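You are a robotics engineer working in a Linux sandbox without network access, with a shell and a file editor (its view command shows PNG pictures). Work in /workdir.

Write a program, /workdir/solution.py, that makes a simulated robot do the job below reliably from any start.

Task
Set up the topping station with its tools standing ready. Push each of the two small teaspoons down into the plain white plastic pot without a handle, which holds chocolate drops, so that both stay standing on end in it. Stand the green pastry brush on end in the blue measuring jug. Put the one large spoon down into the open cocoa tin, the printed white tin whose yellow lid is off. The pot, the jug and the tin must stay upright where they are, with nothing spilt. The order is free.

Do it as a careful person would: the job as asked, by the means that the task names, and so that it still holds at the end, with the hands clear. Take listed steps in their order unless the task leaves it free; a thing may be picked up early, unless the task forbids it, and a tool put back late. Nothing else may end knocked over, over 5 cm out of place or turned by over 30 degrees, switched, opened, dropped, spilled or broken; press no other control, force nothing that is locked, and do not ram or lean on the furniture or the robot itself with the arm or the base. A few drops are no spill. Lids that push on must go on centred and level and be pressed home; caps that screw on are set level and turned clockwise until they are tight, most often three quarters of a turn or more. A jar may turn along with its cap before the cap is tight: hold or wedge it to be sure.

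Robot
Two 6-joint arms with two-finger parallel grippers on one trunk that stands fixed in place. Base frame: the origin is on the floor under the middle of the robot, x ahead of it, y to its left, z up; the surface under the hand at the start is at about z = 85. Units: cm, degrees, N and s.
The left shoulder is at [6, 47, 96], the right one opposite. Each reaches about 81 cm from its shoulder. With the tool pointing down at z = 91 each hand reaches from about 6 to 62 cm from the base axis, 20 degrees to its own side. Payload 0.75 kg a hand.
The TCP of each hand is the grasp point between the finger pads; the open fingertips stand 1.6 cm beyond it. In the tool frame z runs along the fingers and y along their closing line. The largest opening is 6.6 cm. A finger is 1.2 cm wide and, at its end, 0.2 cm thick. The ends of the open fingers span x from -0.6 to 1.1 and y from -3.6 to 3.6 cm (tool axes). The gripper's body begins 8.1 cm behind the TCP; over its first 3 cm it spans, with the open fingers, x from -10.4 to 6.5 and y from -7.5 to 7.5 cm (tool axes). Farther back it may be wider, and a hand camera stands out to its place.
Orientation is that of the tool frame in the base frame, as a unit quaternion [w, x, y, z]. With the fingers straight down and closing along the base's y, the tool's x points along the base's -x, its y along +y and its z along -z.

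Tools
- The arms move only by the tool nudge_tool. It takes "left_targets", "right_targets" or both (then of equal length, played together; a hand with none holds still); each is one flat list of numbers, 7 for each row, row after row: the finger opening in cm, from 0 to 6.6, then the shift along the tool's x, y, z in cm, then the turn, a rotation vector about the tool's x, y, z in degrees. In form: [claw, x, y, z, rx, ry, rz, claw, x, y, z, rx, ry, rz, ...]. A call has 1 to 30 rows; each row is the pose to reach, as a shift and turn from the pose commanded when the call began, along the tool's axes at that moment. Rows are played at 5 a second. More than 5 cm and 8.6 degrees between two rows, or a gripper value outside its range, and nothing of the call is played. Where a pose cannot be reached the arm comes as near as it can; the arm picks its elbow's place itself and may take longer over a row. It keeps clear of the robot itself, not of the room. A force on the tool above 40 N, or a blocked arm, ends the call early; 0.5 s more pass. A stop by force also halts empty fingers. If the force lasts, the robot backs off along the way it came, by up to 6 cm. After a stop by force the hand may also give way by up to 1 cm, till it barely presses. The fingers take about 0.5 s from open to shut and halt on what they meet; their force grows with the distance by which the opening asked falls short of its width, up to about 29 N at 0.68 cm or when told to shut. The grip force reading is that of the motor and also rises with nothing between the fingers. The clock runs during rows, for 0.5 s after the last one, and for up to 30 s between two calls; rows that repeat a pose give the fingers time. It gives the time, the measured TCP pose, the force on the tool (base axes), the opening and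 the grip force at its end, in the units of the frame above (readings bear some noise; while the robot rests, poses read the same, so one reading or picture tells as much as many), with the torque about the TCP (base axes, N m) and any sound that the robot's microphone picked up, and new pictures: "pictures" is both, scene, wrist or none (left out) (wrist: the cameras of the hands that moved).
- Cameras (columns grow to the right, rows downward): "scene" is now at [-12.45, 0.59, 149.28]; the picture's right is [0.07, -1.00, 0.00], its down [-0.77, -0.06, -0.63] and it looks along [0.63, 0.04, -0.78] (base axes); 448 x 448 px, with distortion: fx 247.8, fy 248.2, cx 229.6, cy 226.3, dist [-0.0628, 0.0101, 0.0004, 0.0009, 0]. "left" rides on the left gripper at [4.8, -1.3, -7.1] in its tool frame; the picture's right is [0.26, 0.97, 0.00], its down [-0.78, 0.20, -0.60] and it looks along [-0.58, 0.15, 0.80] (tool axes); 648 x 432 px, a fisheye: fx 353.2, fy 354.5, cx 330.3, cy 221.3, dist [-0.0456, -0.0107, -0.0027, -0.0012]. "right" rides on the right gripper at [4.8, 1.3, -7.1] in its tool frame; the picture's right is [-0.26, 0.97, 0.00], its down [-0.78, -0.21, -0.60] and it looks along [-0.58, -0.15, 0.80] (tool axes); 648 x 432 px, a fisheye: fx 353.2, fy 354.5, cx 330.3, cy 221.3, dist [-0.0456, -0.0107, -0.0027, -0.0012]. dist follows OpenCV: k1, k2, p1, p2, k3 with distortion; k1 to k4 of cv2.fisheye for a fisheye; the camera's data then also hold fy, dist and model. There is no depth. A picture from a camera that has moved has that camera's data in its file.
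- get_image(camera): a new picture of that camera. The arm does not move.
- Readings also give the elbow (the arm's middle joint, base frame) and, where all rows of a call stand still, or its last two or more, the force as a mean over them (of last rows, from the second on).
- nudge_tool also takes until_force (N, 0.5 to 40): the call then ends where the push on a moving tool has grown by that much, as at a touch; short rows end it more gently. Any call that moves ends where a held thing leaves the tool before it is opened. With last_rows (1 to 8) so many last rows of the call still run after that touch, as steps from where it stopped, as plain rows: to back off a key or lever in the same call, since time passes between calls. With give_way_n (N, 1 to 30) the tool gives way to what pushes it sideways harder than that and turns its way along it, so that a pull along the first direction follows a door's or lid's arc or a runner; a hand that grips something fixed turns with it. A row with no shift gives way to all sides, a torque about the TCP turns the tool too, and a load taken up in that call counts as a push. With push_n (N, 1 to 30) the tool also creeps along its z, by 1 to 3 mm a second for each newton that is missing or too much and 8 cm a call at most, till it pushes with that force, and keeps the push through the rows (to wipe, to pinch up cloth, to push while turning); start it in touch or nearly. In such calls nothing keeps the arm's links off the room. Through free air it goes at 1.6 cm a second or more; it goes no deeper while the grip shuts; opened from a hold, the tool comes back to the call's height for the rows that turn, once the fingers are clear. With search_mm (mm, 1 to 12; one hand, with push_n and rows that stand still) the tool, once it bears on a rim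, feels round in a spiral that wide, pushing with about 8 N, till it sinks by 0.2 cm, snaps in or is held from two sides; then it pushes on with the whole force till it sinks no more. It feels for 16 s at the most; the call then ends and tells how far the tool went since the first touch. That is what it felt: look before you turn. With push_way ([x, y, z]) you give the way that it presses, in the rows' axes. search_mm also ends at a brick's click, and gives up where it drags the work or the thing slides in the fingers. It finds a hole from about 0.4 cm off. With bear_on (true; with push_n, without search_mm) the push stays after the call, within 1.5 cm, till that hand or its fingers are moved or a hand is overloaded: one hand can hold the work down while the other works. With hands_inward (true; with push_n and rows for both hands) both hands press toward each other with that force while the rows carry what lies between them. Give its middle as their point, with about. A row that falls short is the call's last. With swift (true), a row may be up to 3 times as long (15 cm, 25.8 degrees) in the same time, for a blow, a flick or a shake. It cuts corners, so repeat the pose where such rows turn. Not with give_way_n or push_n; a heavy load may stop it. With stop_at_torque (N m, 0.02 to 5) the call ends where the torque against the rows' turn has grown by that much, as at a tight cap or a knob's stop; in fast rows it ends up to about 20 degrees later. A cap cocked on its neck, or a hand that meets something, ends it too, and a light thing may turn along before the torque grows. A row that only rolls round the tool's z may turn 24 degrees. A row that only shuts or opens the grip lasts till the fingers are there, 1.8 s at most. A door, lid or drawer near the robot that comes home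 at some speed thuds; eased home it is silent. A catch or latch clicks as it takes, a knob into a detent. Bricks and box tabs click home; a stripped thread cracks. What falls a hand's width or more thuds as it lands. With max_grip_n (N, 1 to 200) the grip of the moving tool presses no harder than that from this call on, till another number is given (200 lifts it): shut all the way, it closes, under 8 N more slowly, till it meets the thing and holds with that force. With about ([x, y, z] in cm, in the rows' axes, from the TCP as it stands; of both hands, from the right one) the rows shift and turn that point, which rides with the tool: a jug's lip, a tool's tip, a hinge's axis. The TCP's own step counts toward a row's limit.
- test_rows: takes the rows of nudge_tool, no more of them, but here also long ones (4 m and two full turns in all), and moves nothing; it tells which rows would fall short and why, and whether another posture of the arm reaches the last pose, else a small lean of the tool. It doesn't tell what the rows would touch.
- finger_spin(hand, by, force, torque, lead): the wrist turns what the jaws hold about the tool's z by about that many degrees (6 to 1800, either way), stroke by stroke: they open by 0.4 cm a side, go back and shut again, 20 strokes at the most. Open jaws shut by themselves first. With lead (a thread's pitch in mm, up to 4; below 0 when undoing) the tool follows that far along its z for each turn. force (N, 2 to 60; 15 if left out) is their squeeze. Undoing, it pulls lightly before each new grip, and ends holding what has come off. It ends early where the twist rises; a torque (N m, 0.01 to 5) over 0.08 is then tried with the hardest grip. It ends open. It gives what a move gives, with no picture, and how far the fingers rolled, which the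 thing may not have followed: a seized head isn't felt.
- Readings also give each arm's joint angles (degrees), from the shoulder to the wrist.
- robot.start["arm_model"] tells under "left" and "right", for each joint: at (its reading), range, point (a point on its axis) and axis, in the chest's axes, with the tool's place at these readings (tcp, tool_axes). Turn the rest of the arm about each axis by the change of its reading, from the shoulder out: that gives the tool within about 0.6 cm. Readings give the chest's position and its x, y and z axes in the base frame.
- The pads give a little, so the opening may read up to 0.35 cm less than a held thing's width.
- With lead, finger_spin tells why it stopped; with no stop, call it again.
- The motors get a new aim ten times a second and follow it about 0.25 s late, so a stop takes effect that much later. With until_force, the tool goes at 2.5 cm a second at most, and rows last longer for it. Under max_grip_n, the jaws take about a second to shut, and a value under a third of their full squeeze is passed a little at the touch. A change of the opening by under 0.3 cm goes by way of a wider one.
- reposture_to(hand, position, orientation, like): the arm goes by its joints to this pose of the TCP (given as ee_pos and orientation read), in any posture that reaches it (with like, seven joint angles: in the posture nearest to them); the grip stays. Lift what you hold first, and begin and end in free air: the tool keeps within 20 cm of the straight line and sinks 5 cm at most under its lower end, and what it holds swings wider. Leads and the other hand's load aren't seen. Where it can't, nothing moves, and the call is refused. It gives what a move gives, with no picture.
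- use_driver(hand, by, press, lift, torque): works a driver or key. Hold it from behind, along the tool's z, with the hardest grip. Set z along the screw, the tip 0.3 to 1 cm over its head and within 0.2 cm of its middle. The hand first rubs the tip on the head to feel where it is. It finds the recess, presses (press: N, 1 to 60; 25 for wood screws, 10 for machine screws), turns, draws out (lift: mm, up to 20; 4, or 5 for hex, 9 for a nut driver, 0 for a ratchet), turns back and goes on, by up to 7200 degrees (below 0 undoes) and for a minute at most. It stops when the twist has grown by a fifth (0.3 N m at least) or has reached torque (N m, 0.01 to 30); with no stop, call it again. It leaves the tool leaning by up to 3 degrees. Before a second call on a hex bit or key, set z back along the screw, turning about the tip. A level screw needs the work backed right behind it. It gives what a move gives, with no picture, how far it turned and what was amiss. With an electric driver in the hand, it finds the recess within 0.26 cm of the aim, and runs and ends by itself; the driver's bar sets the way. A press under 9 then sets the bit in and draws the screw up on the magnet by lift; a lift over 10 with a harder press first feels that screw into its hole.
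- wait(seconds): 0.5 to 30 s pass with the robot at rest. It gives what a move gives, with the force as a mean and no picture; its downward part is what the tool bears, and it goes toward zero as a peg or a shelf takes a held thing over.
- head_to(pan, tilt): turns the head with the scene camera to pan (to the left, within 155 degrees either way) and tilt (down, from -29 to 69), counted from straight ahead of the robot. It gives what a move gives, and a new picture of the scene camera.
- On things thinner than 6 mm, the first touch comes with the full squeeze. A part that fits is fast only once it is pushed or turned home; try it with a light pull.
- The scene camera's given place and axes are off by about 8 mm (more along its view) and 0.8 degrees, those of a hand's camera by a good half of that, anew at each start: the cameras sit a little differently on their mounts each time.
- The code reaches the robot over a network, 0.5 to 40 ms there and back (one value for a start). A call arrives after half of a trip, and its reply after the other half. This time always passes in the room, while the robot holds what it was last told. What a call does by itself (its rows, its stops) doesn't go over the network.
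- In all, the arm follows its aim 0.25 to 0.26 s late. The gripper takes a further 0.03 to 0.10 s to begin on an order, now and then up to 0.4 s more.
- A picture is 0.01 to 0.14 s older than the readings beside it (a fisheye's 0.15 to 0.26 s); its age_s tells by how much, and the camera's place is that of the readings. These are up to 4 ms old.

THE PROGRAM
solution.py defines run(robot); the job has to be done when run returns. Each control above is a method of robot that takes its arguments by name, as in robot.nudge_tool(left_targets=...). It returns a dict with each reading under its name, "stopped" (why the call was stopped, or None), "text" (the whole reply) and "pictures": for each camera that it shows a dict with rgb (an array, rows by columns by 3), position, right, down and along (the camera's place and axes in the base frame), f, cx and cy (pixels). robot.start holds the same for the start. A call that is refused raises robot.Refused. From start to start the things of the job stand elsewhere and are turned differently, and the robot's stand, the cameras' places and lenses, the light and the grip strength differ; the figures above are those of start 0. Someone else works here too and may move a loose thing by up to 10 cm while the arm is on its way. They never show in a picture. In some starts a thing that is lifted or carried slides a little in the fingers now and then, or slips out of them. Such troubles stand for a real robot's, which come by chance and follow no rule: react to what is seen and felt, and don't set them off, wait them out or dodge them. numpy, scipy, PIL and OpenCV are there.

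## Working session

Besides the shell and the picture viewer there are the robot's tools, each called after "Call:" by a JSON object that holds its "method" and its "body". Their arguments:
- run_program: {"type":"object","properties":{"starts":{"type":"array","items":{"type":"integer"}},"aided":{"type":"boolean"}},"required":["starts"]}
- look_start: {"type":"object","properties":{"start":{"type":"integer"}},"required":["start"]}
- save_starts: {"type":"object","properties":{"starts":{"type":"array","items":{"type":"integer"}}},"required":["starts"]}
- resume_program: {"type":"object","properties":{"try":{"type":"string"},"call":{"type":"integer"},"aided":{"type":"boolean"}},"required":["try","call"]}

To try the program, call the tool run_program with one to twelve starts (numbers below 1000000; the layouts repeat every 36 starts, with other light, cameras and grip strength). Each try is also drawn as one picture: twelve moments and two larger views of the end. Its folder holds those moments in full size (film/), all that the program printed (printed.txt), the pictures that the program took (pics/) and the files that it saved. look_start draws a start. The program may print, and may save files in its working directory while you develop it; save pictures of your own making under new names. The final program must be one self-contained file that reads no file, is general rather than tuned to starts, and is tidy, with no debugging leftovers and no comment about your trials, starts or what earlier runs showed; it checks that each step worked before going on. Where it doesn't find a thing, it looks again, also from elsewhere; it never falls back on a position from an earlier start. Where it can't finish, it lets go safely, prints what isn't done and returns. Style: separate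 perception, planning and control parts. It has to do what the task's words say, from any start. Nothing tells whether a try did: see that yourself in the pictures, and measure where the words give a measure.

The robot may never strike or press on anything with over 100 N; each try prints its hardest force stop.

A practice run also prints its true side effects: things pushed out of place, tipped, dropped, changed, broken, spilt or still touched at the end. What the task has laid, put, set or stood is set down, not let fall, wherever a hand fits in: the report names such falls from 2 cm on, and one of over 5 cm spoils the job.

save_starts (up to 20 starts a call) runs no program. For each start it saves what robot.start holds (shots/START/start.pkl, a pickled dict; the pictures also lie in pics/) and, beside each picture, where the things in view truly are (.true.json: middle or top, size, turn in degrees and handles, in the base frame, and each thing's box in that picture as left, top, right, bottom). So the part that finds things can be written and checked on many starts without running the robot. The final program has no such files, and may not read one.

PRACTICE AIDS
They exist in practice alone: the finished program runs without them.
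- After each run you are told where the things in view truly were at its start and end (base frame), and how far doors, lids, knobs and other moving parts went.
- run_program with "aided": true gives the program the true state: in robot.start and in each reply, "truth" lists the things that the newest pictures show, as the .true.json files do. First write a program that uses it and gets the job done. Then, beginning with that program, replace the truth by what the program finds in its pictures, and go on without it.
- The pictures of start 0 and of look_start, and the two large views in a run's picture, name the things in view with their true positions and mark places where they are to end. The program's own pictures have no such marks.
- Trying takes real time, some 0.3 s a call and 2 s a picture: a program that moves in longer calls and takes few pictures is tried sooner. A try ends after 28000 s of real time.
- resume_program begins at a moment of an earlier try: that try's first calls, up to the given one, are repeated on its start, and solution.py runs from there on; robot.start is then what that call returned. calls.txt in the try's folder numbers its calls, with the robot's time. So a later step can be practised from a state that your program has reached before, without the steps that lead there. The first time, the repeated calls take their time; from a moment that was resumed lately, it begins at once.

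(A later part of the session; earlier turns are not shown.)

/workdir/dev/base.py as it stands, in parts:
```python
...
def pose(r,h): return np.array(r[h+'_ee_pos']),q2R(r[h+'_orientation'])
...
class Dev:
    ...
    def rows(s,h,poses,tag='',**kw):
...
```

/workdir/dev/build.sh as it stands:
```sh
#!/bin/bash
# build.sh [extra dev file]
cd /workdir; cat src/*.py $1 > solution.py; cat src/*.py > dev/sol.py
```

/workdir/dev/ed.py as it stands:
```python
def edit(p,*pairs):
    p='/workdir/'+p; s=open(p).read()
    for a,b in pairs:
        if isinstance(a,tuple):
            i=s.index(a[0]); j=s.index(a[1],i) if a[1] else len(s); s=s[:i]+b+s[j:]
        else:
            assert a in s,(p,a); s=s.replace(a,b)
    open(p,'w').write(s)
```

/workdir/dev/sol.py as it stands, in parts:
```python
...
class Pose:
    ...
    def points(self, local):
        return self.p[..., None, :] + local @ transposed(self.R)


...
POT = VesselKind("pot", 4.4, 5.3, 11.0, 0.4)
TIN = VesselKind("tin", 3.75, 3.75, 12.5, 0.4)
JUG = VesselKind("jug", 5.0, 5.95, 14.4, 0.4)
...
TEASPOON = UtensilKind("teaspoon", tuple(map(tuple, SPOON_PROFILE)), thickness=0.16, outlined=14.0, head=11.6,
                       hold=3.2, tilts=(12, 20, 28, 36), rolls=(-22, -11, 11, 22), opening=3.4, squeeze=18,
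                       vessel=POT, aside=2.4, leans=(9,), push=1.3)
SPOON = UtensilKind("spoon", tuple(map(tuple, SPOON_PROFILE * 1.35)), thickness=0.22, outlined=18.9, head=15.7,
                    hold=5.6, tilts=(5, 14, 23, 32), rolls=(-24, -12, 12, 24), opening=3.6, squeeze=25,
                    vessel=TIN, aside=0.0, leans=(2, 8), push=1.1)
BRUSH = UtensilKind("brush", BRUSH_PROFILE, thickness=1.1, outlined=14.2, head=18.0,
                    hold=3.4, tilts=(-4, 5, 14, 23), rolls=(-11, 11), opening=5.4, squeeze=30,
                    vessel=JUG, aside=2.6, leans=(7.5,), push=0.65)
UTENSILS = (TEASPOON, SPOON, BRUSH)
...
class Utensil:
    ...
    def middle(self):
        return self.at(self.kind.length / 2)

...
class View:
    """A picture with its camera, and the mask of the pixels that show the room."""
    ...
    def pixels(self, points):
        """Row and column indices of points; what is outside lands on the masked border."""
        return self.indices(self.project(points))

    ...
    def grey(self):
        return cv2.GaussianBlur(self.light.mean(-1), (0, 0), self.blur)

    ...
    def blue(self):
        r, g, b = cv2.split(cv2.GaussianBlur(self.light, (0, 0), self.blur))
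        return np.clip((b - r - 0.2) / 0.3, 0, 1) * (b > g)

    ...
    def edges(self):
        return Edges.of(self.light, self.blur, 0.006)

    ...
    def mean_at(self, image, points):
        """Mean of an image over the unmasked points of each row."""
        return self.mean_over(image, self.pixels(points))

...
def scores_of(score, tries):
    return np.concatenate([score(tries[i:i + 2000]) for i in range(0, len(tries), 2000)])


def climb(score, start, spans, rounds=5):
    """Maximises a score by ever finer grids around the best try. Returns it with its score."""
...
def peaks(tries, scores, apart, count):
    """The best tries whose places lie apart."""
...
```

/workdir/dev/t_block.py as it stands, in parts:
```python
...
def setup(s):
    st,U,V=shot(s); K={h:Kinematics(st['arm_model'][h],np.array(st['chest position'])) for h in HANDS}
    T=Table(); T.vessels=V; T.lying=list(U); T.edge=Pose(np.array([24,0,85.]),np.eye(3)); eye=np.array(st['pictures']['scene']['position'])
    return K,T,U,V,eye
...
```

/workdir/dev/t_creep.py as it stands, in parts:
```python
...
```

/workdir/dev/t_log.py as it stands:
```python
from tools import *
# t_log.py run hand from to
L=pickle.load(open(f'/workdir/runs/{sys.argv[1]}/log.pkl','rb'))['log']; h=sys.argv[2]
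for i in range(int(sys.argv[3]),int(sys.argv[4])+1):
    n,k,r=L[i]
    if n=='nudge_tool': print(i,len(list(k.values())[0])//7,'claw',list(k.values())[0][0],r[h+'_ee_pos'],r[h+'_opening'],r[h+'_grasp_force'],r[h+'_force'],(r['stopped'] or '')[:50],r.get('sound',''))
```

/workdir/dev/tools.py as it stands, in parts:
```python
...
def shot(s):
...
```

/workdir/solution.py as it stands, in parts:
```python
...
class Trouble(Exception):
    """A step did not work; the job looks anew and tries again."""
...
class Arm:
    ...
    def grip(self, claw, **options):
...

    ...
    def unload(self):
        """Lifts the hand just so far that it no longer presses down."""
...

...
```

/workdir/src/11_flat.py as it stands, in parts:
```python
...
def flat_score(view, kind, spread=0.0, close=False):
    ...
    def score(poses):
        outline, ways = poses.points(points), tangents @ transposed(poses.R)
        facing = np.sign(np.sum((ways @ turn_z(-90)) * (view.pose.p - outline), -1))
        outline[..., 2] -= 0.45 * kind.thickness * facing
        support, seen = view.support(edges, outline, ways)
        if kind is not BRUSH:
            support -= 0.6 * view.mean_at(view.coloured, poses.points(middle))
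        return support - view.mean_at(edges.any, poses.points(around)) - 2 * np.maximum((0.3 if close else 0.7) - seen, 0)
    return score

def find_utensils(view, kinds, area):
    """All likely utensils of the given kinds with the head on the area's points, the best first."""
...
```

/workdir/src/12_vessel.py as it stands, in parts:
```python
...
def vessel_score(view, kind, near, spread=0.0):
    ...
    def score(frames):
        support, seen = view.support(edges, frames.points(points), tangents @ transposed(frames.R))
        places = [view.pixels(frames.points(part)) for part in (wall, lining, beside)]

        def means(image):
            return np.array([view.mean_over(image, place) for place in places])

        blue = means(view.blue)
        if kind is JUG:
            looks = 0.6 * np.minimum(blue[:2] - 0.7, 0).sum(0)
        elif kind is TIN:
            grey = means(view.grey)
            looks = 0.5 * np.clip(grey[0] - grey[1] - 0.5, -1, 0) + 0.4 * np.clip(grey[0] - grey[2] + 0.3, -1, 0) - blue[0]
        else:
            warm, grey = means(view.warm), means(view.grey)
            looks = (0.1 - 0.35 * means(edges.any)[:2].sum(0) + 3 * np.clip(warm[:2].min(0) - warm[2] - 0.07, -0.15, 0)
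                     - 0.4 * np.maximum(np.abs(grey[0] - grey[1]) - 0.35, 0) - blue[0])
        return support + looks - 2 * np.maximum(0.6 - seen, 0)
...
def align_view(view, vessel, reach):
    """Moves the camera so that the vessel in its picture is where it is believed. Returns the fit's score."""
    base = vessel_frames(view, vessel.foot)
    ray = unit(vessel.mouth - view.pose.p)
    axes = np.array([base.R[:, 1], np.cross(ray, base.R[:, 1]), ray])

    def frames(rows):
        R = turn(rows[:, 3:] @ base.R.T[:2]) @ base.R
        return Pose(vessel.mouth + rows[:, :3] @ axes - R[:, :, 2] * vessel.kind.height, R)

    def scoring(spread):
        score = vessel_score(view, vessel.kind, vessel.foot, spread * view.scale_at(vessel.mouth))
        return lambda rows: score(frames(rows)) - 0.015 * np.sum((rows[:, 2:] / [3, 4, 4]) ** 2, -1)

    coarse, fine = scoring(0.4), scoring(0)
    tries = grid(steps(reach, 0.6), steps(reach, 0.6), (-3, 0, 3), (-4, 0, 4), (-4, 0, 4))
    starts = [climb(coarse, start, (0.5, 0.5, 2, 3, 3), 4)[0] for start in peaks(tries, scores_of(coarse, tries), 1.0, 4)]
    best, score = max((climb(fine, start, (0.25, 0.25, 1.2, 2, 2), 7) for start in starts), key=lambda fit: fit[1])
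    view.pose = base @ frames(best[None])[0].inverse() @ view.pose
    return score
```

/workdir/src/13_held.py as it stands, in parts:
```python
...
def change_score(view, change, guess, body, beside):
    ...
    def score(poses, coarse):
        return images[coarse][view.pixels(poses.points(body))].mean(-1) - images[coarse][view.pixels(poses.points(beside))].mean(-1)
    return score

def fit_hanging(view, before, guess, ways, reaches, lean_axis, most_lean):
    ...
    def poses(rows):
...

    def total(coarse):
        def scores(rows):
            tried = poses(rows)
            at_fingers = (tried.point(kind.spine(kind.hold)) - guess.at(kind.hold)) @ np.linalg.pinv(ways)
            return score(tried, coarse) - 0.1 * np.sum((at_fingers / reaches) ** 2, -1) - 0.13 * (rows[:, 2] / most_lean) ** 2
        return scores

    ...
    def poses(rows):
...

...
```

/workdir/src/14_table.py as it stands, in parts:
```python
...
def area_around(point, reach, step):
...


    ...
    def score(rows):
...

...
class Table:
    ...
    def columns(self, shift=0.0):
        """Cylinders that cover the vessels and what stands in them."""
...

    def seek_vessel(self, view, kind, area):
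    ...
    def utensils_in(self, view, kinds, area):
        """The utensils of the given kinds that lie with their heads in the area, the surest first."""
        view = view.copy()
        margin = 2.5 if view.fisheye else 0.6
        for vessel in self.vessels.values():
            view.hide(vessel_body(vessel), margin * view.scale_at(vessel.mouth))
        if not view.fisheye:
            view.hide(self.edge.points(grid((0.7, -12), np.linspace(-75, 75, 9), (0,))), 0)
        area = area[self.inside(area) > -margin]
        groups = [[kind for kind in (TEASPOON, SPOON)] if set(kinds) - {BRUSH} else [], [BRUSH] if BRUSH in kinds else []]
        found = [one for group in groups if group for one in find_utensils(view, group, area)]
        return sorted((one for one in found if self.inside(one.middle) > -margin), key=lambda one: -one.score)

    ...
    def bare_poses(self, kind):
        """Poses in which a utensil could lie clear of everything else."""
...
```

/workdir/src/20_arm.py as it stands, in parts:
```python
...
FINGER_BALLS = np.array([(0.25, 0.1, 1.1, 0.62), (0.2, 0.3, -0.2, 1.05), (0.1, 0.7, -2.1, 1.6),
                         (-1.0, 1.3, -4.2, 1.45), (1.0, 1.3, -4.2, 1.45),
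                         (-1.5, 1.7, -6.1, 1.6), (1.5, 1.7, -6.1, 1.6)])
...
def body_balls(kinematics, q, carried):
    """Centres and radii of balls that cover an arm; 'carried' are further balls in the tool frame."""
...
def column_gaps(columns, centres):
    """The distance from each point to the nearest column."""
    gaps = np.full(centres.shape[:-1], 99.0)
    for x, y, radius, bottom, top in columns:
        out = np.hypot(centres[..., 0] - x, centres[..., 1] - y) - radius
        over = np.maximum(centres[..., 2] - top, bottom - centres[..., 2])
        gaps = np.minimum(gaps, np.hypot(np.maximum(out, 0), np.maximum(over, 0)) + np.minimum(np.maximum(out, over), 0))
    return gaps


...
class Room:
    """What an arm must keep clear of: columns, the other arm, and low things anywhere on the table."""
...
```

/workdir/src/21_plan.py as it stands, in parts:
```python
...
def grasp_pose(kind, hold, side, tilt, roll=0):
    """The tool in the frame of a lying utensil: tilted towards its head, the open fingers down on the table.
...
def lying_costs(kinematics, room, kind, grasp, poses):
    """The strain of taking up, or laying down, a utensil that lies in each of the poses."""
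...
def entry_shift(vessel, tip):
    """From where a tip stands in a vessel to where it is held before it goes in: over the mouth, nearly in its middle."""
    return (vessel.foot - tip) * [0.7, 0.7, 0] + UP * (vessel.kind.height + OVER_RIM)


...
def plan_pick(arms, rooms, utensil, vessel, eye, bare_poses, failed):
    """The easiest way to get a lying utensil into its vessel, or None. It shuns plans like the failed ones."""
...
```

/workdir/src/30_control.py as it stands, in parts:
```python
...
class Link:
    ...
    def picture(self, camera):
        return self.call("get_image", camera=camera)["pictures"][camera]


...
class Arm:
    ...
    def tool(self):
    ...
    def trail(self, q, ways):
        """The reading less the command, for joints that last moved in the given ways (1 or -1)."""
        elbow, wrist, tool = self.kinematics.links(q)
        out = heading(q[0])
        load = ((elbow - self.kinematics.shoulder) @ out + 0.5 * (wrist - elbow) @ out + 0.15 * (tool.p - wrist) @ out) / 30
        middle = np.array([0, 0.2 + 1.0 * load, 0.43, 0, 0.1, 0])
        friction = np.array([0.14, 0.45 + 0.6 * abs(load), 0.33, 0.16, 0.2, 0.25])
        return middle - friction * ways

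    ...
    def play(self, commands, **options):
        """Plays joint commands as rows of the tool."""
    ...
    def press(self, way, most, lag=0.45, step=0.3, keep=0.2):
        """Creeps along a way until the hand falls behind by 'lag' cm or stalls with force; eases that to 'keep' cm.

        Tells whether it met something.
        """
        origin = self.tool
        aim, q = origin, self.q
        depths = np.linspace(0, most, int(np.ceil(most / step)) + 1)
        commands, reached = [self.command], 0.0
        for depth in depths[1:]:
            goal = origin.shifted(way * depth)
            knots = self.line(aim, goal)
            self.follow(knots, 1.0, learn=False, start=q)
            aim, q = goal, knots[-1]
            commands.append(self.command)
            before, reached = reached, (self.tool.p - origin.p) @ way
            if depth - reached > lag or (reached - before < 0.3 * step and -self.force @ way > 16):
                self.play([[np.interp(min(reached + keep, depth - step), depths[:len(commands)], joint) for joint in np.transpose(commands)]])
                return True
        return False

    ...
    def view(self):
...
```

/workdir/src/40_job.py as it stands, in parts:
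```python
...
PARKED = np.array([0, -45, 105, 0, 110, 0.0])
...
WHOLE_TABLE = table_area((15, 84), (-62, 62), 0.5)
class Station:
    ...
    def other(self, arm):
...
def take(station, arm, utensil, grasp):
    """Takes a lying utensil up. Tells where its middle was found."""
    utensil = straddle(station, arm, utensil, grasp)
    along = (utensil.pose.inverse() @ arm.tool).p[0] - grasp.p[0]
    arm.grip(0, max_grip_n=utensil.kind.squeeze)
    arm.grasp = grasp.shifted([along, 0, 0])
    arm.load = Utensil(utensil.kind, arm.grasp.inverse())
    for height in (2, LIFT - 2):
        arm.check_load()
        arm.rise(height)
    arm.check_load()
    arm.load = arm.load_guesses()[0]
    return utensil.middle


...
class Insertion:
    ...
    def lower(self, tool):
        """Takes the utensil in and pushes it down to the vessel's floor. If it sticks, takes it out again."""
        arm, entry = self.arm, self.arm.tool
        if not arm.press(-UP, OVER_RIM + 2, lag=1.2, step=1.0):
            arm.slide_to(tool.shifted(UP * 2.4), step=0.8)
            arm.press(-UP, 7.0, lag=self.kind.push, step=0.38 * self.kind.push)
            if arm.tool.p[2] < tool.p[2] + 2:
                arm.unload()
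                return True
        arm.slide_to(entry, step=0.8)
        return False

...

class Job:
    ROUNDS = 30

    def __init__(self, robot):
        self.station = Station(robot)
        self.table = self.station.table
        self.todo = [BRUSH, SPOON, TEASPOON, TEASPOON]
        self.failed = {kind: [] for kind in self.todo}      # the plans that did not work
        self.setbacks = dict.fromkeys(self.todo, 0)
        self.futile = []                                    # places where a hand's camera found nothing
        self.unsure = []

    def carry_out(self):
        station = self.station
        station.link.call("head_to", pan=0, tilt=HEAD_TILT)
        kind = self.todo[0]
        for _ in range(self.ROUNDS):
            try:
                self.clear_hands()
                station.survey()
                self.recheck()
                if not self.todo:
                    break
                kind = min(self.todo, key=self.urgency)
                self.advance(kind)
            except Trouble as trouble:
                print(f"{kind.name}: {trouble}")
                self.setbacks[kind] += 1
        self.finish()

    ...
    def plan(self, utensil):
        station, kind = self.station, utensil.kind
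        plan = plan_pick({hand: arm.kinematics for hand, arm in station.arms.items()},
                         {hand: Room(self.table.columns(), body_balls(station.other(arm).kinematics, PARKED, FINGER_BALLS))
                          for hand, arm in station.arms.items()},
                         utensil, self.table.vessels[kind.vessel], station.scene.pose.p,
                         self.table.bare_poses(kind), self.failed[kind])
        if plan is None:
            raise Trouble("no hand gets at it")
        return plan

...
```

```bash
cd /workdir; for d in runs/018_*; do echo $d $(stat -c '%y' $d/trace.txt); grep -E "lowered|standing|TROUBLE|UNSEEN|taken" $d/trace.txt | cut -c1-150; done; cd dev; python t_creep.py '018*'; python t_creep.py '017*'; python t_log.py 018_start50 right 20 34; python t_log.py 018_start47 right 55 68
```

```text
runs/018_start40 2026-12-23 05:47:04.899203296 +0000
[24]   taken 2.18 hold 3.0
[30]    UNSEEN
[35] TROUBLE ('the jug is not seen from the side',)
[46]    UNSEEN
[86]    lowered True [-0.2 -0.3 -0.4] open 2.18 error [-1.  -0.9 -0.5]
[89]    standing 0.45 lean 15 placed [-3.9 -1.6 10.5] true (array([-3.7, -1.1, 10.5]), 105)
runs/018_start43 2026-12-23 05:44:05.415643090 +0000
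[24]   taken 2.22 hold 3.4
[56]    lowered True [ 0.1 -0.3  0.7] open 2.11 error [ 1.7 -1.4  0.7]
[59]    standing 0.70 lean 6 placed [-3.1 -2.6 11.5] true (array([-2. , -3.5, 10.7]), 100)
runs/018_start45 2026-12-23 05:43:56.302263947 +0000
[23]   taken 2.19 hold 3.1
[60]    lowered True [ 0.1 -0.4 -0.3] open 2.16 error [-1.4  2.3 -1.1]
[63]    standing 0.74 lean 10 placed [-2.8 -3.2 10.5] true (array([-3.2, -2.4, 10.6]), 104)
runs/018_start47 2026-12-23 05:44:32.371800252 +0000
[24]   taken 2.2 hold 3.2
[30]    UNSEEN
[62]    lowered True [0.1 0.4 0.6] open 2.2 error [ 0.2 -0.5  0.8]
[65]    standing 0.67 lean 11 placed [-3.   2.7 11.5] true (array([-3.3,  2.7, 10.4]), 107)
runs/018_start50 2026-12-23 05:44:38.529628624 +0000
[27] TROUBLE ('the brush is not in the hand',)
[53]   taken 2.2 hold 3.4
[83]    lowered True [-0.1 -0.2  0.3] open 2.15 error [-0.9  0.5 -0.7]
[86]    standing 0.72 lean 11 placed [-2.8 -2.8 11.2] true (array([-3.7, -1.8, 10.7]), 99)
runs/018_start74 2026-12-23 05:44:08.587596133 +0000
[24]   taken 2.18 hold 3.5
[65]    lowered True [-0.1  0.4 -1.4] open 2.18 error [ 1.5 -0.9 -1. ]
[68]    standing 0.58 lean 10 placed [3.2 2.7 9.4] true (array([ 3.4,  2.6, 10.7]), 80)
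018_start40
   ('pastry brush', -164) 192s r3.9 z10.5 t105 y22 | 207s r3.9 z10.5 t105 y22
018_start43
   ('pastry brush', -120) 88s r4.0 z10.7 t100 y34 | 104s r4.0 z10.7 t100 y34
018_start45
   ('pastry brush', -143) 105s r4.0 z10.6 t104 y45 | 118s r4.0 z10.6 t104 y45
018_start47
   ('pastry brush', 140) 122s r4.3 z10.4 t107 y-20 | 136s r4.3 z10.4 t107 y-20
018_start50
   ('pastry brush', -154) 139s r4.1 z10.7 t99 y45 | 152s r4.1 z10.7 t99 y45
018_start74
   ('pastry brush', 37) 105s r4.3 z10.7 t80 y-145 | 121s r4.3 z10.7 t80 y-145
17_start103
   ('pastry brush', 42) 189s r4.5 z10.8 t84 y-137 | 301s r4.5 z10.8 t84 y-137 | 431s r4.5 z10.8 t84 y-137 | 543s r4.5 z10.8 t84 y-137 | 731s r4.5 z10.8 t84 y-137
   ('spoon', -85) 289s r2.2 z9.6 t73 y78 | 363s r2.2 z9.6 t73 y77 | 476s r2.2 z9.5 t73 y77 | 612s r2.1 z9.4 t73 y73 | 731s r2.1 z9.3 t72 y71
   ('teaspoon', 85) 419s r3.6 z7.4 t94 y-75 | 460s r3.6 z7.4 t94 y-75 | 595s r3.6 z7.3 t93 y-78 | 653s r3.6 z7.3 t91 y-84 | 731s r3.7 z7.3 t91 y-86
   ('teaspoon', 169) 716s r3.8 z7.4 t104 y-5 | 731s r3.8 z7.3 t104 y-6
017_start40
   ('pastry brush', -156) 161s r1.7 z9.3 t122 y14 | 232s r1.7 z9.3 t122 y14 | 353s r1.7 z9.3 t122 y14 | 470s r1.7 z9.3 t122 y14 | 592s r1.7 z9.3 t122 y14
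   ('spoon', 153) 259s r1.1 z9.9 t93 y1 | 282s r1.1 z9.9 t93 y1 | 291s r1.1 z9.9 t93 y1 | 315s r1.1 z9.9 t93 y1 | 325s r1.1 z9.9 t93 y1
   ('teaspoon', -102) 380s r3.4 z7.4 t87 y81 | 412s r3.5 z7.3 t79 y106 | 473s r3.5 z7.2 t78 y109 | 512s r3.5 z7.2 t78 y109 | 592s r3.4 z7.2 t77 y112
   ('spoon', -162) 392s r0.9 z9.8 t87 y66 | 402s r0.9 z9.8 t87 y66 | 407s r0.9 z9.8 t87 y67 | 412s r1.0 z9.8 t87 y68 | 422s r1.1 z9.7 t84 y81
   ('spoon', -121) 432s r1.2 z9.6 t82 y87 | 473s r1.8 z9.3 t75 y95 | 502s r1.8 z9.3 t75 y96 | 540s r1.8 z9.3 t74 y96 | 592s r1.8 z9.3 t74 y97
   ('teaspoon', 168) 576s r4.2 z7.4 t106 y-5 | 592s r4.2 z7.4 t106 y-5
017_start50
   ('pastry brush', 45) 94s r1.7 z9.3 t58 y-132 | 214s r1.7 z9.3 t58 y-132 | 301s r1.7 z9.3 t58 y-132 | 376s r1.7 z9.3 t58 y-132 | 480s r1.7 z9.3 t58 y-132
   ('spoon', -99) 200s r0.6 z9.8 t80 y120 | 255s r1.8 z9.1 t69 y120 | 304s r1.8 z9.1 t69 y120 | 399s r1.7 z9.1 t69 y120 | 480s r1.7 z9.1 t68 y121
   ('teaspoon', -84) 330s r3.7 z7.4 t84 y83 | 369s r3.7 z7.4 t84 y84 | 399s r3.7 z7.4 t84 y86 | 432s r3.7 z7.4 t84 y87 | 480s r3.8 z7.4 t83 y91
   ('teaspoon', 163) 467s r4.1 z7.4 t110 y-23 | 480s r4.1 z7.4 t110 y-23
017_start74
   ('pastry brush', -122) 120s r2.4 z9.3 t122 y33 | 265s r2.4 z9.3 t122 y33 | 405s r2.4 z9.3 t122 y33 | 529s r2.4 z9.3 t122 y33 | 641s r2.4 z9.3 t122 y33
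   ('spoon', -111) 226s r1.4 z9.9 t82 y71 | 336s r1.7 z9.7 t78 y70 | 430s r2.0 z9.6 t76 y69 | 554s r2.2 z9.4 t73 y71 | 641s r2.2 z9.4 t74 y71
   ('teaspoon', 161) 430s r4.2 z7.8 t108 y-34 | 462s r4.2 z7.8 t108 y-34 | 554s r4.3 z7.7 t108 y-35 | 597s r4.3 z7.7 t108 y-35 | 641s r4.2 z7.5 t108 y-31
   ('teaspoon', -94) 629s r4.2 z7.8 t84 y70 | 641s r4.1 z7.8 t84 y70
20 2 claw 5.4 [30.46, -6.2, 86.88] 5.4 0.0 [1.5, 2.1, 5.0]  
21 2 claw 5.4 [30.46, -6.22, 86.55] 5.4 0.1 [1.3, 3.3, 5.5]  
22 2 claw 5.4 [30.5, -6.21, 86.53] 5.36 0.0 [2.3, 6.5, 13.5]  
23 2 claw 5.4 [30.5, -6.2, 86.52] 5.36 0.1 [1.2, 2.7, 13.8]  
24 1 claw 5.4 [30.47, -6.22, 86.53] 5.4 0.0 [-2.8, -2.2, 3.1]  
26 2 claw 0.0 [30.25, -6.21, 86.54] 4.62 24.1 [-4.9, -4.1, 2.9]  
27 4 claw 0.0 [30.21, -6.39, 88.38] 0.0 17.2 [-1.1, -1.2, -8.3]  
28 2 claw 1.3 [30.2, -6.41, 88.43] 1.29 0.0 [-0.3, 0.2, -8.6]  
29 14 claw 1.3 [30.34, -6.49, 103.86] 1.29 0.1 [-11.1, -21.6, -9.5]  
30 20 claw 1.3 [18.63, -46.69, 117.27] 1.29 0.1 [6.5, 1.9, 9.5]  
31 2 claw 6.6 [18.62, -46.66, 117.27] 6.57 0.0 [-0.5, -0.4, -1.1]  
33 15 claw 6.6 [26.23, -15.92, 103.44] 6.57 0.0 [-7.3, -12.1, -5.5]  
55 2 claw 0.0 [22.95, -16.26, 111.82] 6.6 0.1 [0.4, 4.3, 0.1]  
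56 2 claw 0.0 [22.95, -16.26, 111.82] 6.6 0.1 [1.0, 3.0, -0.7]  
57 2 claw 0.0 [22.95, -16.26, 111.83] 6.6 0.1 [0.9, 2.9, 0.8]  
58 2 claw 0.0 [22.95, -16.26, 111.83] 6.6 0.1 [-0.3, 3.6, -1.6]  
59 2 claw 0.0 [22.95, -16.27, 111.84] 6.6 0.1 [0.1, 2.7, 0.3]  
60 1 claw 0.0 [22.95, -16.27, 111.84] 6.6 0.0 [0.9, 2.5, 0.1]  
61 3 claw 0.0 [22.95, -16.27, 111.84] 6.6 0.1 [1.0, 4.0, 1.1]  
62 3 claw 0.0 [22.95, -16.27, 111.85] 6.6 0.0 [1.2, 2.5, 0.5]  
63 2 claw 3.5 [22.95, -16.27, 111.85] 6.6 0.1 [0.8, 2.7, -0.3]  
64 9 claw 3.5 [22.95, -16.27, 111.87] 6.6 0.1 [0.5, 2.6, 0.2]  
66 30 claw 3.5 [22.95, -16.28, 111.9] 6.6 0.0 [0.1, 3.2, -0.7]  
67 5 claw 3.5 [22.95, -16.29, 111.9] 6.6 0.1 [1.0, 1.4, 0.4]  
68 2 claw 6.6 [22.95, -16.29, 111.91] 6.6 0.0 [-0.3, 1.7, 0.1]  
```

```bash
cd /workdir && cat > dev/x.py <<'EOF'
from ed import edit
edit('src/40_job.py',
("    arm.grip(0, max_grip_n=utensil.kind.squeeze)\n",
 "    arm.grip(0, max_grip_n=utensil.kind.squeeze)\n"
 "    if arm.opening > utensil.kind.opening - 1.8:    # the fingertips bind on the table\n"
 "        arm.unload()\n"
 "        arm.grip(0)\n"),
("    ROUNDS = 30\n","    ROUNDS = 30\n    MOST_SETBACKS = 12\n"),
("                if not self.todo:\n                    break\n                kind = min(self.todo, key=self.urgency)\n",
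 "                hopeful = [kind for kind in self.todo if self.setbacks[kind] < self.MOST_SETBACKS]\n"
 "                if not hopeful:\n                    break\n                kind = min(hopeful, key=self.urgency)\n"),
("            self.futile = []\n            raise Trouble(\"it or its vessel is not found\")",
 "            self.futile = []\n            self.setbacks[kind] += 2\n            raise Trouble(\"it or its vessel is not found\")"))
EOF
cd dev && python x.py && ./build.sh && cd .. && awk 'length>120{print FILENAME":"FNR": "length}' src/*.py; python - <<'EOF'
import ast,re,collections
s=open('/workdir/solution.py').read(); t=ast.parse(s)
names=set()
for n in ast.walk(t):
    if isinstance(n,(ast.FunctionDef,ast.ClassDef)): names.add(n.name)
    if isinstance(n,ast.Assign):
        for x in n.targets:
            for y in ast.walk(x):
                if isinstance(y,ast.Name): names.add(y.id)
                if isinstance(y,ast.Attribute): names.add(y.attr)
    if isinstance(n,ast.AnnAssign): names.add(n.target.id)
    if isinstance(n,ast.arg): names.add(n.arg)
print([n for n in names if len(re.findall(r'\b'+n+r'\b',s))<2])
for f in ast.walk(t):
    if isinstance(f,ast.FunctionDef):
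        st={n.id for n in ast.walk(f) if isinstance(n,ast.Name) and isinstance(n.ctx,ast.Store)}|{a.arg for a in f.args.args}
        ld={n.id for n in ast.walk(f) if isinstance(n,ast.Name) and isinstance(n.ctx,ast.Load)}
        if st-ld-{'_','self'}: print(f.name,st-ld)
EOF
python -m pyflakes --version; python -m pycodestyle --version
```

```text
src/11_flat.py:45: 122
src/12_vessel.py:54: 123
src/12_vessel.py:120: 122
src/13_held.py:73: 132
src/13_held.py:93: 126
src/14_table.py:106: 122
src/20_arm.py:100: 121
src/21_plan.py:76: 122
src/30_control.py:89: 124
src/30_control.py:194: 142
src/40_job.py:395: 123
['__matmul__', 'run', '__getitem__']
liking {'q'}
python3.13: No module named pyflakes
python3.13: No module named pycodestyle
```

```bash
cd /workdir && cat > dev/x.py <<'EOF'
from ed import edit
edit('src/11_flat.py',
("        return support - view.mean_at(edges.any, poses.points(around)) - 2 * np.maximum((0.3 if close else 0.7) - seen, 0)\n",
 "        hidden = np.maximum((0.3 if close else 0.7) - seen, 0)\n        return support - view.mean_at(edges.any, poses.points(around)) - 2 * hidden\n"))
edit('src/12_vessel.py',
("            looks = 0.5 * np.clip(grey[0] - grey[1] - 0.5, -1, 0) + 0.4 * np.clip(grey[0] - grey[2] + 0.3, -1, 0) - blue[0]\n",
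 "            looks = (0.5 * np.clip(grey[0] - grey[1] - 0.5, -1, 0) + 0.4 * np.clip(grey[0] - grey[2] + 0.3, -1, 0)\n                     - blue[0])\n"),
("    starts = [climb(coarse, start, (0.5, 0.5, 2, 3, 3), 4)[0] for start in peaks(tries, scores_of(coarse, tries), 1.0, 4)]\n",
 "    starts = [climb(coarse, start, (0.5, 0.5, 2, 3, 3), 4)[0]\n              for start in peaks(tries, scores_of(coarse, tries), 1.0, 4)]\n"),
("        blue = means(view.blue)\n","        blue = means(view.blue)     # each of these holds the values of the wall, the lining and what is beside\n"),
("        if kind is JUG:\n            looks","        if kind is JUG:             # blue outside and inside\n            looks"),
("        elif kind is TIN:\n","        elif kind is TIN:           # light outside, dark inside\n"),
("        else:\n            warm, grey","        else:                       # plain and warm white throughout\n            warm, grey"))
edit('src/13_held.py',
("        return images[coarse][view.pixels(poses.points(body))].mean(-1) - images[coarse][view.pixels(poses.points(beside))].mean(-1)\n",
 "        on, off = (images[coarse][view.pixels(poses.points(part))].mean(-1) for part in (body, beside))\n        return on - off\n"),
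("            return score(tried, coarse) - 0.1 * np.sum((at_fingers / reaches) ** 2, -1) - 0.13 * (rows[:, 2] / most_lean) ** 2\n",
 "            doubt = 0.1 * np.sum((at_fingers / reaches) ** 2, -1) + 0.13 * (rows[:, 2] / most_lean) ** 2\n            return score(tried, coarse) - doubt\n"))
edit('src/14_table.py',
("        groups = [[kind for kind in (TEASPOON, SPOON)] if set(kinds) - {BRUSH} else [], [BRUSH] if BRUSH in kinds else []]\n        found = [one for group in groups if group for one in find_utensils(view, group, area)]\n",
 "        alike = [group for group in ((TEASPOON, SPOON), (BRUSH,)) if set(group) & set(kinds)]\n        found = [one for group in alike for one in find_utensils(view, group, area)]\n"),
('"""The utensils of the given kinds that lie with their heads in the area, the surest first."""','"""The utensils of these kinds, or that look alike, with their heads in the area; the surest first."""'))
edit('src/20_arm.py',
("        gaps = np.minimum(gaps, np.hypot(np.maximum(out, 0), np.maximum(over, 0)) + np.minimum(np.maximum(out, over), 0))\n",
 "        inside = np.minimum(np.maximum(out, over), 0)\n        gaps = np.minimum(gaps, np.hypot(np.maximum(out, 0), np.maximum(over, 0)) + inside)\n"))
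edit('src/21_plan.py',
('"""From where a tip stands in a vessel to where it is held before it goes in: over the mouth, nearly in its middle."""',
 '"""From where a tip stands in a vessel to where it waits before it goes in: over the mouth, near its middle."""'))
edit('src/30_control.py',
("        load = ((elbow - self.kinematics.shoulder) @ out + 0.5 * (wrist - elbow) @ out + 0.15 * (tool.p - wrist) @ out) / 30\n",
 "        load = (elbow - self.kinematics.shoulder + 0.5 * (wrist - elbow) + 0.15 * (tool.p - wrist)) @ out / 30\n"),
("                self.play([[np.interp(min(reached + keep, depth - step), depths[:len(commands)], joint) for joint in np.transpose(commands)]])\n",
 "                eased = min(reached + keep, depth - step)\n                self.play([[np.interp(eased, depths[:len(commands)], joint) for joint in np.transpose(commands)]])\n"))
edit('src/40_job.py',
(("        station, kind = self.station, utensil.kind\n        plan = plan_pick(","        if plan is None:"),
'''        station, table, kind = self.station, self.table, utensil.kind
        arms = {hand: arm.kinematics for hand, arm in station.arms.items()}
        rooms = {hand: Room(table.columns(), body_balls(station.other(arm).kinematics, PARKED, FINGER_BALLS))
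                 for hand, arm in station.arms.items()}
        plan = plan_pick(arms, rooms, utensil, table.vessels[kind.vessel], station.scene.pose.p,
                         table.bare_poses(kind), self.failed[kind])
'''),
("class Job:\n",'class Job:\n    """Works through the utensils one at a time, and looks at the table anew before each and after any trouble."""\n'))
EOF
cd dev && python x.py && ./build.sh && cd .. && awk 'length>120{print FILENAME":"FNR": "length}' src/*.py; cd dev; python - <<'EOF'
from t_block import *
K,T,U,V,eye=setup(3)
P=T.bare_poses(TEASPOON); E=P[np.zeros(len(P.p),bool)]
room=Room(T.columns(),body_balls(K['left'],PARKED,FINGER_BALLS))
try: print(lying_costs(K['right'],room,TEASPOON,grasp_pose(TEASPOON,3.2,1,20),E))
except Exception as e: print('ERR',repr(e))
st,_,_=shot(3); view=View(st['pictures']['scene'],2)
try: print(T.utensils_in(view,[BRUSH],area_around((0,0),5,1)))
except Exception as e: print('ERR',repr(e))
try: print(T.seek_vessel(view,POT,area_around((0,0),5,1)))
except Exception as e: print('ERR',repr(e))
print([ (u.kind.name,round(u.score,2)) for u in T.utensils_in(view,UTENSILS,WHOLE_TABLE)])
EOF
```

```text
[]
[]
ERR ValueError('cannot convert float NaN to integer')
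[('teaspoon', 0.48), ('teaspoon', 0.47), ('brush', 0.38), ('spoon', 0.31), ('spoon', 0.18), ('spoon', 0.16)]/workdir/dev/sol.py:667: RuntimeWarning: Mean of empty slice.
  near = area.mean(0)
numpy/_core/_methods.py:136: RuntimeWarning: invalid value encountered in divide
  ret = um.true_divide(
```

```bash
cd /workdir && dev/build.sh dev/logger.py && python -c "import ast;ast.parse(open('solution.py').read())"; cp dev/sol.py dev/solution_019_clean.py
```

```text
(no output)
```

Call:
{"method": "run_program", "body": {"starts": [73,78,79,80,82,84,88,90,92,95,102,105], "aided": true}}

```text
start 73: the program ran to its end; ended at 629 s after 300 calls; force stops 0; side effects: none; picture: runs/019_start73/film.png
truly, at the start (base frame, cm): teaspoon middle [37.0, 2.7, 85.7], turned -115.0 degrees; chocolate drop pot middle [58.8, -6.2, 90.5], turned -150.0 degrees; teaspoon middle [29.0, -1.0, 85.7], turned 96.0 degrees; pastry brush middle [27.0, -27.2, 85.5], turned -100.0 degrees; measuring jug middle [52.4, -27.9, 92.2], turned 134.0 degrees; spoon middle [34.8, 22.9, 85.9], turned 60.0 degrees; cocoa tin middle [54.8, 7.2, 91.3], turned 13.0 degrees
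truly, at the end (base frame, cm): teaspoon middle [62.9, -7.2, 92.4], turned -179.0 degrees; chocolate drop pot middle [59.2, -6.4, 90.5], turned -150.0 degrees; teaspoon middle [55.8, -6.5, 92.3], turned 17.0 degrees; pastry brush middle [56.9, -25.7, 95.8], turned -134.0 degrees; measuring jug middle [52.7, -27.9, 92.2], turned 138.0 degrees; spoon middle [55.5, 5.2, 94.3], turned 110.0 degrees; cocoa tin middle [54.8, 7.2, 91.3], turned 13.0 degrees
spoon: the spoon is no longer under the hand
The topping station is set up.

start 78: the program ran to its end; ended at 803 s after 344 calls; force stops 0; side effects: none; picture: runs/019_start78/film.png
truly, at the start (base frame, cm): teaspoon middle [39.8, -9.1, 85.7], turned 174.0 degrees; chocolate drop pot middle [65.6, -3.8, 90.5], turned -83.0 degrees; teaspoon middle [38.4, 10.4, 85.7], turned 6.0 degrees; pastry brush middle [27.5, -26.4, 85.5], turned -97.0 degrees; measuring jug middle [49.5, -28.5, 92.2], turned -35.0 degrees; spoon middle [36.8, 26.1, 85.9], turned -90.0 degrees; cocoa tin middle [46.4, 21.0, 91.3], turned -177.0 degrees; pastry brush middle [57.2, 40.0, 85.5], turned -78.0 degrees
truly, at the end (base frame, cm): teaspoon middle [67.3, -4.7, 91.4], turned 177.0 degrees; chocolate drop pot middle [65.6, -3.8, 90.5], turned -83.0 degrees; pastry brush middle [51.8, -25.0, 95.7], turned -140.0 degrees; measuring jug middle [49.5, -28.5, 92.2], turned -35.0 degrees; spoon middle [46.0, 19.3, 94.1], turned 69.0 degrees; cocoa tin middle [46.4, 21.0, 91.3], turned -177.0 degrees
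teaspoon: the right arm was stopped: stopped in row 2 (right hand): the held thing left the tool; the commanded pose is now the measured one
teaspoon: no hand gets at it
teaspoon: no hand gets at it
teaspoon: no hand gets at it
teaspoon: no hand gets at it
teaspoon: it is not where it seemed to be
teaspoon: no hand gets at it
teaspoon: no hand gets at it
teaspoon: no hand gets at it
teaspoon: no hand gets at it
Not done: a teaspoon is not in the pot.

start 79: the program did not end by itself; ended at 329 s after 169 calls; force stops 0; side effects: teaspoon is still touched; teaspoon does not stay where it was left; picture: runs/019_start79/film.png
truly, at the start (base frame, cm): teaspoon middle [41.7, -16.6, 85.7], turned 60.0 degrees; chocolate drop pot middle [54.6, -9.9, 90.5], turned -109.0 degrees; teaspoon middle [31.6, -8.6, 85.7], turned -71.0 degrees; pastry brush middle [30.7, -35.8, 85.5], turned -60.0 degrees; measuring jug middle [65.8, -28.7, 92.2], turned -68.0 degrees; spoon middle [43.9, 17.3, 85.9], turned 97.0 degrees; cocoa tin middle [62.0, 6.7, 91.3], turned -10.0 degrees
truly, at the end (base frame, cm): teaspoon middle [41.7, -16.6, 85.7], turned 60.0 degrees; chocolate drop pot middle [54.6, -9.9, 90.5], turned -109.0 degrees; teaspoon middle [57.4, -9.4, 109.9], turned 19.0 degrees; pastry brush middle [62.2, -30.5, 95.7], turned 41.0 degrees; measuring jug middle [65.5, -28.6, 92.2], turned -65.0 degrees; spoon middle [62.8, 4.9, 94.4], turned 122.0 degrees; cocoa tin middle [62.0, 6.7, 91.3], turned -10.0 degrees; pastry brush middle [62.0, 31.0, 85.5], turned -78.0 degrees; lid middle [75.0, 16.0, 85.9], turned -90.0 degrees

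start 80: the program ran to its end; ended at 880 s after 381 calls; force stops 0; side effects: none; picture: runs/019_start80/film.png
truly, at the start (base frame, cm): teaspoon middle [48.9, 12.7, 85.7], turned -111.0 degrees; chocolate drop pot middle [68.3, 14.5, 90.5], turned -120.0 degrees; teaspoon middle [42.0, 26.4, 85.7], turned -9.0 degrees; pastry brush middle [31.4, -13.5, 85.5], turned 58.0 degrees; measuring jug middle [69.0, -9.0, 92.2], turned 25.0 degrees; spoon middle [37.7, 43.0, 85.9], turned 103.0 degrees; cocoa tin middle [60.2, 34.7, 91.3], turned 5.0 degrees; shallow steel basin middle [39.4, -66.7, 87.7], turned -90.0 degrees; tapered steel bowl middle [57.1, -48.0, 88.0], turned -90.0 degrees
truly, at the end (base frame, cm): teaspoon middle [66.0, 19.9, 92.5], turned 7.0 degrees; chocolate drop pot middle [68.5, 17.3, 90.5], turned -110.0 degrees; pastry brush middle [64.9, -13.1, 95.7], turned 55.0 degrees; measuring jug middle [69.0, -9.0, 92.2], turned 25.0 degrees; spoon middle [60.9, 33.4, 94.0], turned 127.0 degrees; cocoa tin middle [60.2, 34.7, 91.3], turned 5.0 degrees; shallow steel basin middle [39.4, -66.7, 87.7], turned -90.0 degrees
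spoon: the spoon is no longer under the hand
teaspoon: it does not go in
The topping station is set up.

start 82: the program ran to its end; ended at 714 s after 280 calls; force stops 0; side effects: none; picture: runs/019_start82/film.png
truly, at the start (base frame, cm): teaspoon middle [42.2, -7.4, 85.7], turned -168.0 degrees; chocolate drop pot middle [61.8, -1.1, 90.5], turned 45.0 degrees; teaspoon middle [27.0, 3.6, 85.7], turned 98.0 degrees; pastry brush middle [34.0, -25.3, 85.5], turned 150.0 degrees; measuring jug middle [62.5, -22.1, 92.2], turned -139.0 degrees; spoon middle [36.3, 22.6, 85.9], turned 141.0 degrees; cocoa tin middle [57.3, 13.7, 91.3], turned 66.0 degrees
truly, at the end (base frame, cm): teaspoon middle [50.6, 0.5, 85.7], turned -72.0 degrees; chocolate drop pot middle [61.9, -1.1, 90.5], turned 45.0 degrees; teaspoon middle [59.5, -4.2, 92.4], turned 39.0 degrees; pastry brush middle [61.2, -24.5, 95.6], turned 38.0 degrees; measuring jug middle [62.5, -22.2, 92.2], turned -140.0 degrees; spoon middle [59.0, 13.1, 94.2], turned 154.0 degrees; cocoa tin middle [57.3, 13.7, 91.3], turned 66.0 degrees
teaspoon: the teaspoon is not in the hand
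teaspoon: it is not where it seemed to be
teaspoon: no hand gets at it
teaspoon: no hand gets at it
teaspoon: no hand gets at it
teaspoon: no hand gets at it
teaspoon: it is not where it seemed to be
teaspoon: no hand gets at it
teaspoon: it is not where it seemed to be
teaspoon: no hand gets at it
teaspoon: no hand gets at it
Not done: a teaspoon is not in the pot.

start 84: the program ran to its end; ended at 630 s after 314 calls; force stops 0; side effects: none; picture: runs/019_start84/film.png
truly, at the start (base frame, cm): teaspoon middle [43.8, -8.3, 85.7], turned -111.0 degrees; chocolate drop pot middle [57.5, -1.5, 90.5], turned -129.0 degrees; teaspoon middle [39.8, 5.4, 85.7], turned -10.0 degrees; pastry brush middle [37.4, -29.3, 85.5], turned 85.0 degrees; measuring jug middle [66.8, -22.7, 92.2], turned 106.0 degrees; spoon middle [43.8, 21.4, 85.9], turned -178.0 degrees; cocoa tin middle [61.3, 15.6, 91.3], turned -94.0 degrees
truly, at the end (base frame, cm): chocolate drop pot middle [57.5, -1.6, 90.5], turned -129.0 degrees; teaspoon middle [58.5, -5.6, 92.8], turned 119.0 degrees; pastry brush middle [64.8, -27.5, 95.6], turned 52.0 degrees; measuring jug middle [66.8, -22.7, 92.2], turned 106.0 degrees; spoon middle [63.3, 14.6, 94.4], turned 127.0 degrees; cocoa tin middle [61.3, 15.6, 91.3], turned -94.0 degrees
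The topping station is set up.

start 88: the program ran to its end; ended at 612 s after 300 calls; force stops 0; side effects: none; picture: runs/019_start88/film.png
truly, at the start (base frame, cm): teaspoon middle [33.0, -8.9, 85.7], turned 1.0 degrees; chocolate drop pot middle [57.5, 3.7, 90.5], turned -28.0 degrees; teaspoon middle [41.2, -0.6, 85.7], turned -157.0 degrees; pastry brush middle [37.5, -26.6, 85.5], turned 123.0 degrees; measuring jug middle [71.6, -20.0, 92.2], turned -43.0 degrees; spoon middle [35.1, 27.2, 85.9], turned 88.0 degrees; cocoa tin middle [52.4, 19.9, 91.3], turned 154.0 degrees
truly, at the end (base frame, cm): teaspoon middle [54.6, 1.0, 92.2], turned 27.0 degrees; chocolate drop pot middle [57.7, 3.7, 90.5], turned -29.0 degrees; teaspoon middle [59.3, 0.4, 92.6], turned 84.0 degrees; pastry brush middle [67.0, -21.7, 95.7], turned 42.0 degrees; measuring jug middle [71.6, -20.0, 92.2], turned -43.0 degrees; spoon middle [53.3, 17.8, 94.4], turned 93.0 degrees; cocoa tin middle [52.4, 19.9, 91.3], turned 154.0 degrees
spoon: the left arm was stopped: stopped in row 8 (left hand): the held thing left the tool; the commanded pose is now the measured one
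The topping station is set up.

start 90: the program ran to its end; ended at 771 s after 358 calls; force stops 0; side effects: none; picture: runs/019_start90/film.png
truly, at the start (base frame, cm): teaspoon middle [37.6, 14.3, 85.7], turned -90.0 degrees; chocolate drop pot middle [60.9, 6.9, 90.5], turned 72.0 degrees; teaspoon middle [27.7, 18.5, 85.7], turned -94.0 degrees; pastry brush middle [28.6, -7.1, 85.5], turned 64.0 degrees; measuring jug middle [50.1, -18.5, 92.2], turned -142.0 degrees; spoon middle [39.6, 34.6, 85.9], turned -9.0 degrees; cocoa tin middle [51.5, 24.2, 91.3], turned -3.0 degrees; tapered steel bowl middle [57.1, -63.0, 88.0], turned -90.0 degrees
truly, at the end (base frame, cm): teaspoon middle [57.7, 8.0, 92.1], turned -27.0 degrees; chocolate drop pot middle [61.0, 6.8, 90.5], turned 73.0 degrees; pastry brush middle [52.7, -13.4, 95.7], turned -105.0 degrees; measuring jug middle [50.1, -18.5, 92.2], turned -142.0 degrees; cocoa tin middle [51.5, 24.2, 91.3], turned -3.0 degrees
teaspoon: the left arm was stopped: stopped in row 8 (left hand): the held thing left the tool; the commanded pose is now the measured one
The topping station is set up.

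start 92: the program did not end by itself; ended at 167 s after 99 calls; force stops 0; side effects: spoon is still touched; picture: runs/019_start92/film.png
truly, at the start (base frame, cm): teaspoon middle [49.9, -14.2, 85.7], turned 113.0 degrees; chocolate drop pot middle [68.3, -15.7, 90.5], turned 145.0 degrees; teaspoon middle [31.3, -14.6, 85.7], turned 154.0 degrees; pastry brush middle [32.0, -37.6, 85.5], turned 115.0 degrees; measuring jug middle [62.1, -39.2, 92.2], turned 28.0 degrees; spoon middle [28.4, 10.1, 85.9], turned 95.0 degrees; cocoa tin middle [52.2, 3.3, 91.3], turned -26.0 degrees
truly, at the end (base frame, cm): teaspoon middle [49.9, -14.2, 85.7], turned 113.0 degrees; chocolate drop pot middle [68.3, -15.7, 90.5], turned 145.0 degrees; teaspoon middle [31.3, -14.6, 85.7], turned 154.0 degrees; pastry brush middle [64.9, -38.6, 95.7], turned -156.0 degrees; measuring jug middle [62.1, -39.2, 92.2], turned 28.0 degrees; spoon middle [54.0, 1.8, 111.4], turned 103.0 degrees; cocoa tin middle [52.2, 3.3, 91.3], turned -26.0 degrees; lid middle [75.0, 9.1, 85.9], turned -90.0 degrees; pastry brush middle [62.0, 24.1, 85.5], turned -78.0 degrees

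start 95: the program ran to its end; ended at 690 s after 340 calls; force stops 0; side effects: none; picture: runs/019_start95/film.png
truly, at the start (base frame, cm): teaspoon middle [46.8, -3.0, 85.7], turned -138.0 degrees; chocolate drop pot middle [64.0, -14.2, 90.5], turned -57.0 degrees; teaspoon middle [31.6, 4.7, 85.7], turned -158.0 degrees; pastry brush middle [27.8, -19.9, 85.5], turned -116.0 degrees; measuring jug middle [53.9, -34.8, 92.2], turned -52.0 degrees; spoon middle [36.3, 24.0, 85.9], turned -154.0 degrees; cocoa tin middle [57.9, 9.5, 91.3], turned 21.0 degrees
truly, at the end (base frame, cm): teaspoon middle [66.9, -12.8, 92.0], turned -179.0 degrees; chocolate drop pot middle [64.0, -14.2, 90.5], turned -57.0 degrees; teaspoon middle [60.3, -14.5, 92.2], turned -17.0 degrees; pastry brush middle [50.8, -36.4, 95.4], turned 37.0 degrees; measuring jug middle [53.9, -34.8, 92.2], turned -52.0 degrees; spoon middle [58.6, 7.5, 94.3], turned 120.0 degrees; cocoa tin middle [57.9, 9.5, 91.3], turned 21.0 degrees
The topping station is set up.

start 102: the program ran to its end; ended at 564 s after 286 calls; force stops 0; side effects: none; picture: runs/019_start102/film.png
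truly, at the start (base frame, cm): teaspoon middle [48.4, -2.8, 85.7], turned 83.0 degrees; chocolate drop pot middle [63.6, -2.8, 90.5], turned -37.0 degrees; teaspoon middle [49.3, 9.0, 85.7], turned 176.0 degrees; pastry brush middle [44.9, -24.1, 85.5], turned -132.0 degrees; measuring jug middle [70.5, -31.3, 92.2], turned 156.0 degrees; spoon middle [43.7, 17.5, 85.9], turned -13.0 degrees; cocoa tin middle [62.7, 11.8, 91.3], turned -4.0 degrees
truly, at the end (base frame, cm): teaspoon middle [63.1, -7.0, 92.8], turned 77.0 degrees; chocolate drop pot middle [63.6, -3.0, 90.5], turned -35.0 degrees; teaspoon middle [60.6, -5.3, 91.9], turned 69.0 degrees; pastry brush middle [68.6, -34.7, 95.7], turned 44.0 degrees; measuring jug middle [70.4, -31.3, 92.2], turned 156.0 degrees; spoon middle [63.5, 10.0, 94.2], turned 130.0 degrees; cocoa tin middle [62.7, 11.8, 91.3], turned -4.0 degrees
The topping station is set up.

start 105: the program ran to its end; ended at 788 s after 367 calls; force stops 0; side effects: none; picture: runs/019_start105/film.png
truly, at the start (base frame, cm): teaspoon middle [31.6, -3.8, 85.7], turned -172.0 degrees; chocolate drop pot middle [67.5, -17.8, 90.5], turned 11.0 degrees; teaspoon middle [30.0, -15.8, 85.7], turned -5.0 degrees; pastry brush middle [34.1, -40.8, 85.5], turned 72.0 degrees; measuring jug middle [53.5, -38.6, 92.2], turned 53.0 degrees; spoon middle [35.8, 12.1, 85.9], turned 22.0 degrees; cocoa tin middle [55.6, 1.5, 91.3], turned -171.0 degrees
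truly, at the end (base frame, cm): teaspoon middle [68.0, -14.2, 92.0], turned -126.0 degrees; chocolate drop pot middle [67.6, -17.7, 90.5], turned 11.0 degrees; teaspoon middle [69.2, -20.9, 92.5], turned 108.0 degrees; pastry brush middle [56.3, -38.7, 95.5], turned -148.0 degrees; measuring jug middle [53.6, -38.7, 92.2], turned 54.0 degrees; spoon middle [56.4, -0.7, 94.8], turned 93.0 degrees; cocoa tin middle [55.6, 1.5, 91.3], turned -171.0 degrees
spoon: the left arm was stopped: stopped in row 8 (left hand): the held thing left the tool; the commanded pose is now the measured one
spoon: the left arm was stopped: stopped in row 4 (left hand): the held thing left the tool; the commanded pose is now the measured one
teaspoon: the right arm was stopped: stopped in row 8 (right hand): the held thing left the tool; the commanded pose is now the measured one
spoon: the spoon cannot be stood up as it is held
The topping station is set up.
```

```bash
cd /workdir; for d in runs/019_*; do echo $d $(stat -c '%y' $d/printed.txt | cut -c12-19) $(ls $d | tr '\n' ' '); done; for s in 79 92; do echo == $s; cat runs/019_start$s/printed.txt; tail -5 runs/019_start$s/calls.txt | cut -c1-200; done; free -m
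```

```text
runs/019_start102 06:41:23 calls.txt film film.png log.pkl pics printed.txt solution.py trace.txt
runs/019_start105 06:30:11 calls.txt film film.png log.pkl pics printed.txt solution.py trace.txt
runs/019_start73 07:02:11 calls.txt film film.png log.pkl pics printed.txt solution.py trace.txt
runs/019_start78 06:54:26 calls.txt film film.png log.pkl pics printed.txt solution.py trace.txt
runs/019_start79 05:50:08 calls.txt film film.png pics printed.txt solution.py
runs/019_start80 07:09:42 calls.txt film film.png log.pkl pics printed.txt solution.py trace.txt
runs/019_start82 06:41:28 calls.txt film film.png log.pkl pics printed.txt solution.py trace.txt
runs/019_start84 06:35:48 calls.txt film film.png log.pkl pics printed.txt solution.py trace.txt
runs/019_start88 06:37:09 calls.txt film film.png log.pkl pics printed.txt solution.py trace.txt
runs/019_start90 07:06:54 calls.txt film film.png log.pkl pics printed.txt solution.py trace.txt
runs/019_start92 05:51:08 calls.txt film film.png pics printed.txt solution.py
runs/019_start95 07:02:33 calls.txt film film.png log.pkl pics printed.txt solution.py trace.txt
== 79
165 315.0 s get_image
166 322.6 s nudge_tool
167 328.6 s nudge_tool
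168 328.6 s get_image
169 328.9 s get_image
== 92
95 156.9 s get_image
96 164.9 s nudge_tool
97 166.3 s nudge_tool
98 166.3 s get_image
99 166.6 s get_image
               total        used        free      shared  buff/cache   available
Mem:            3984         313        3569          13         327        3671
Swap:              0           0           0
```

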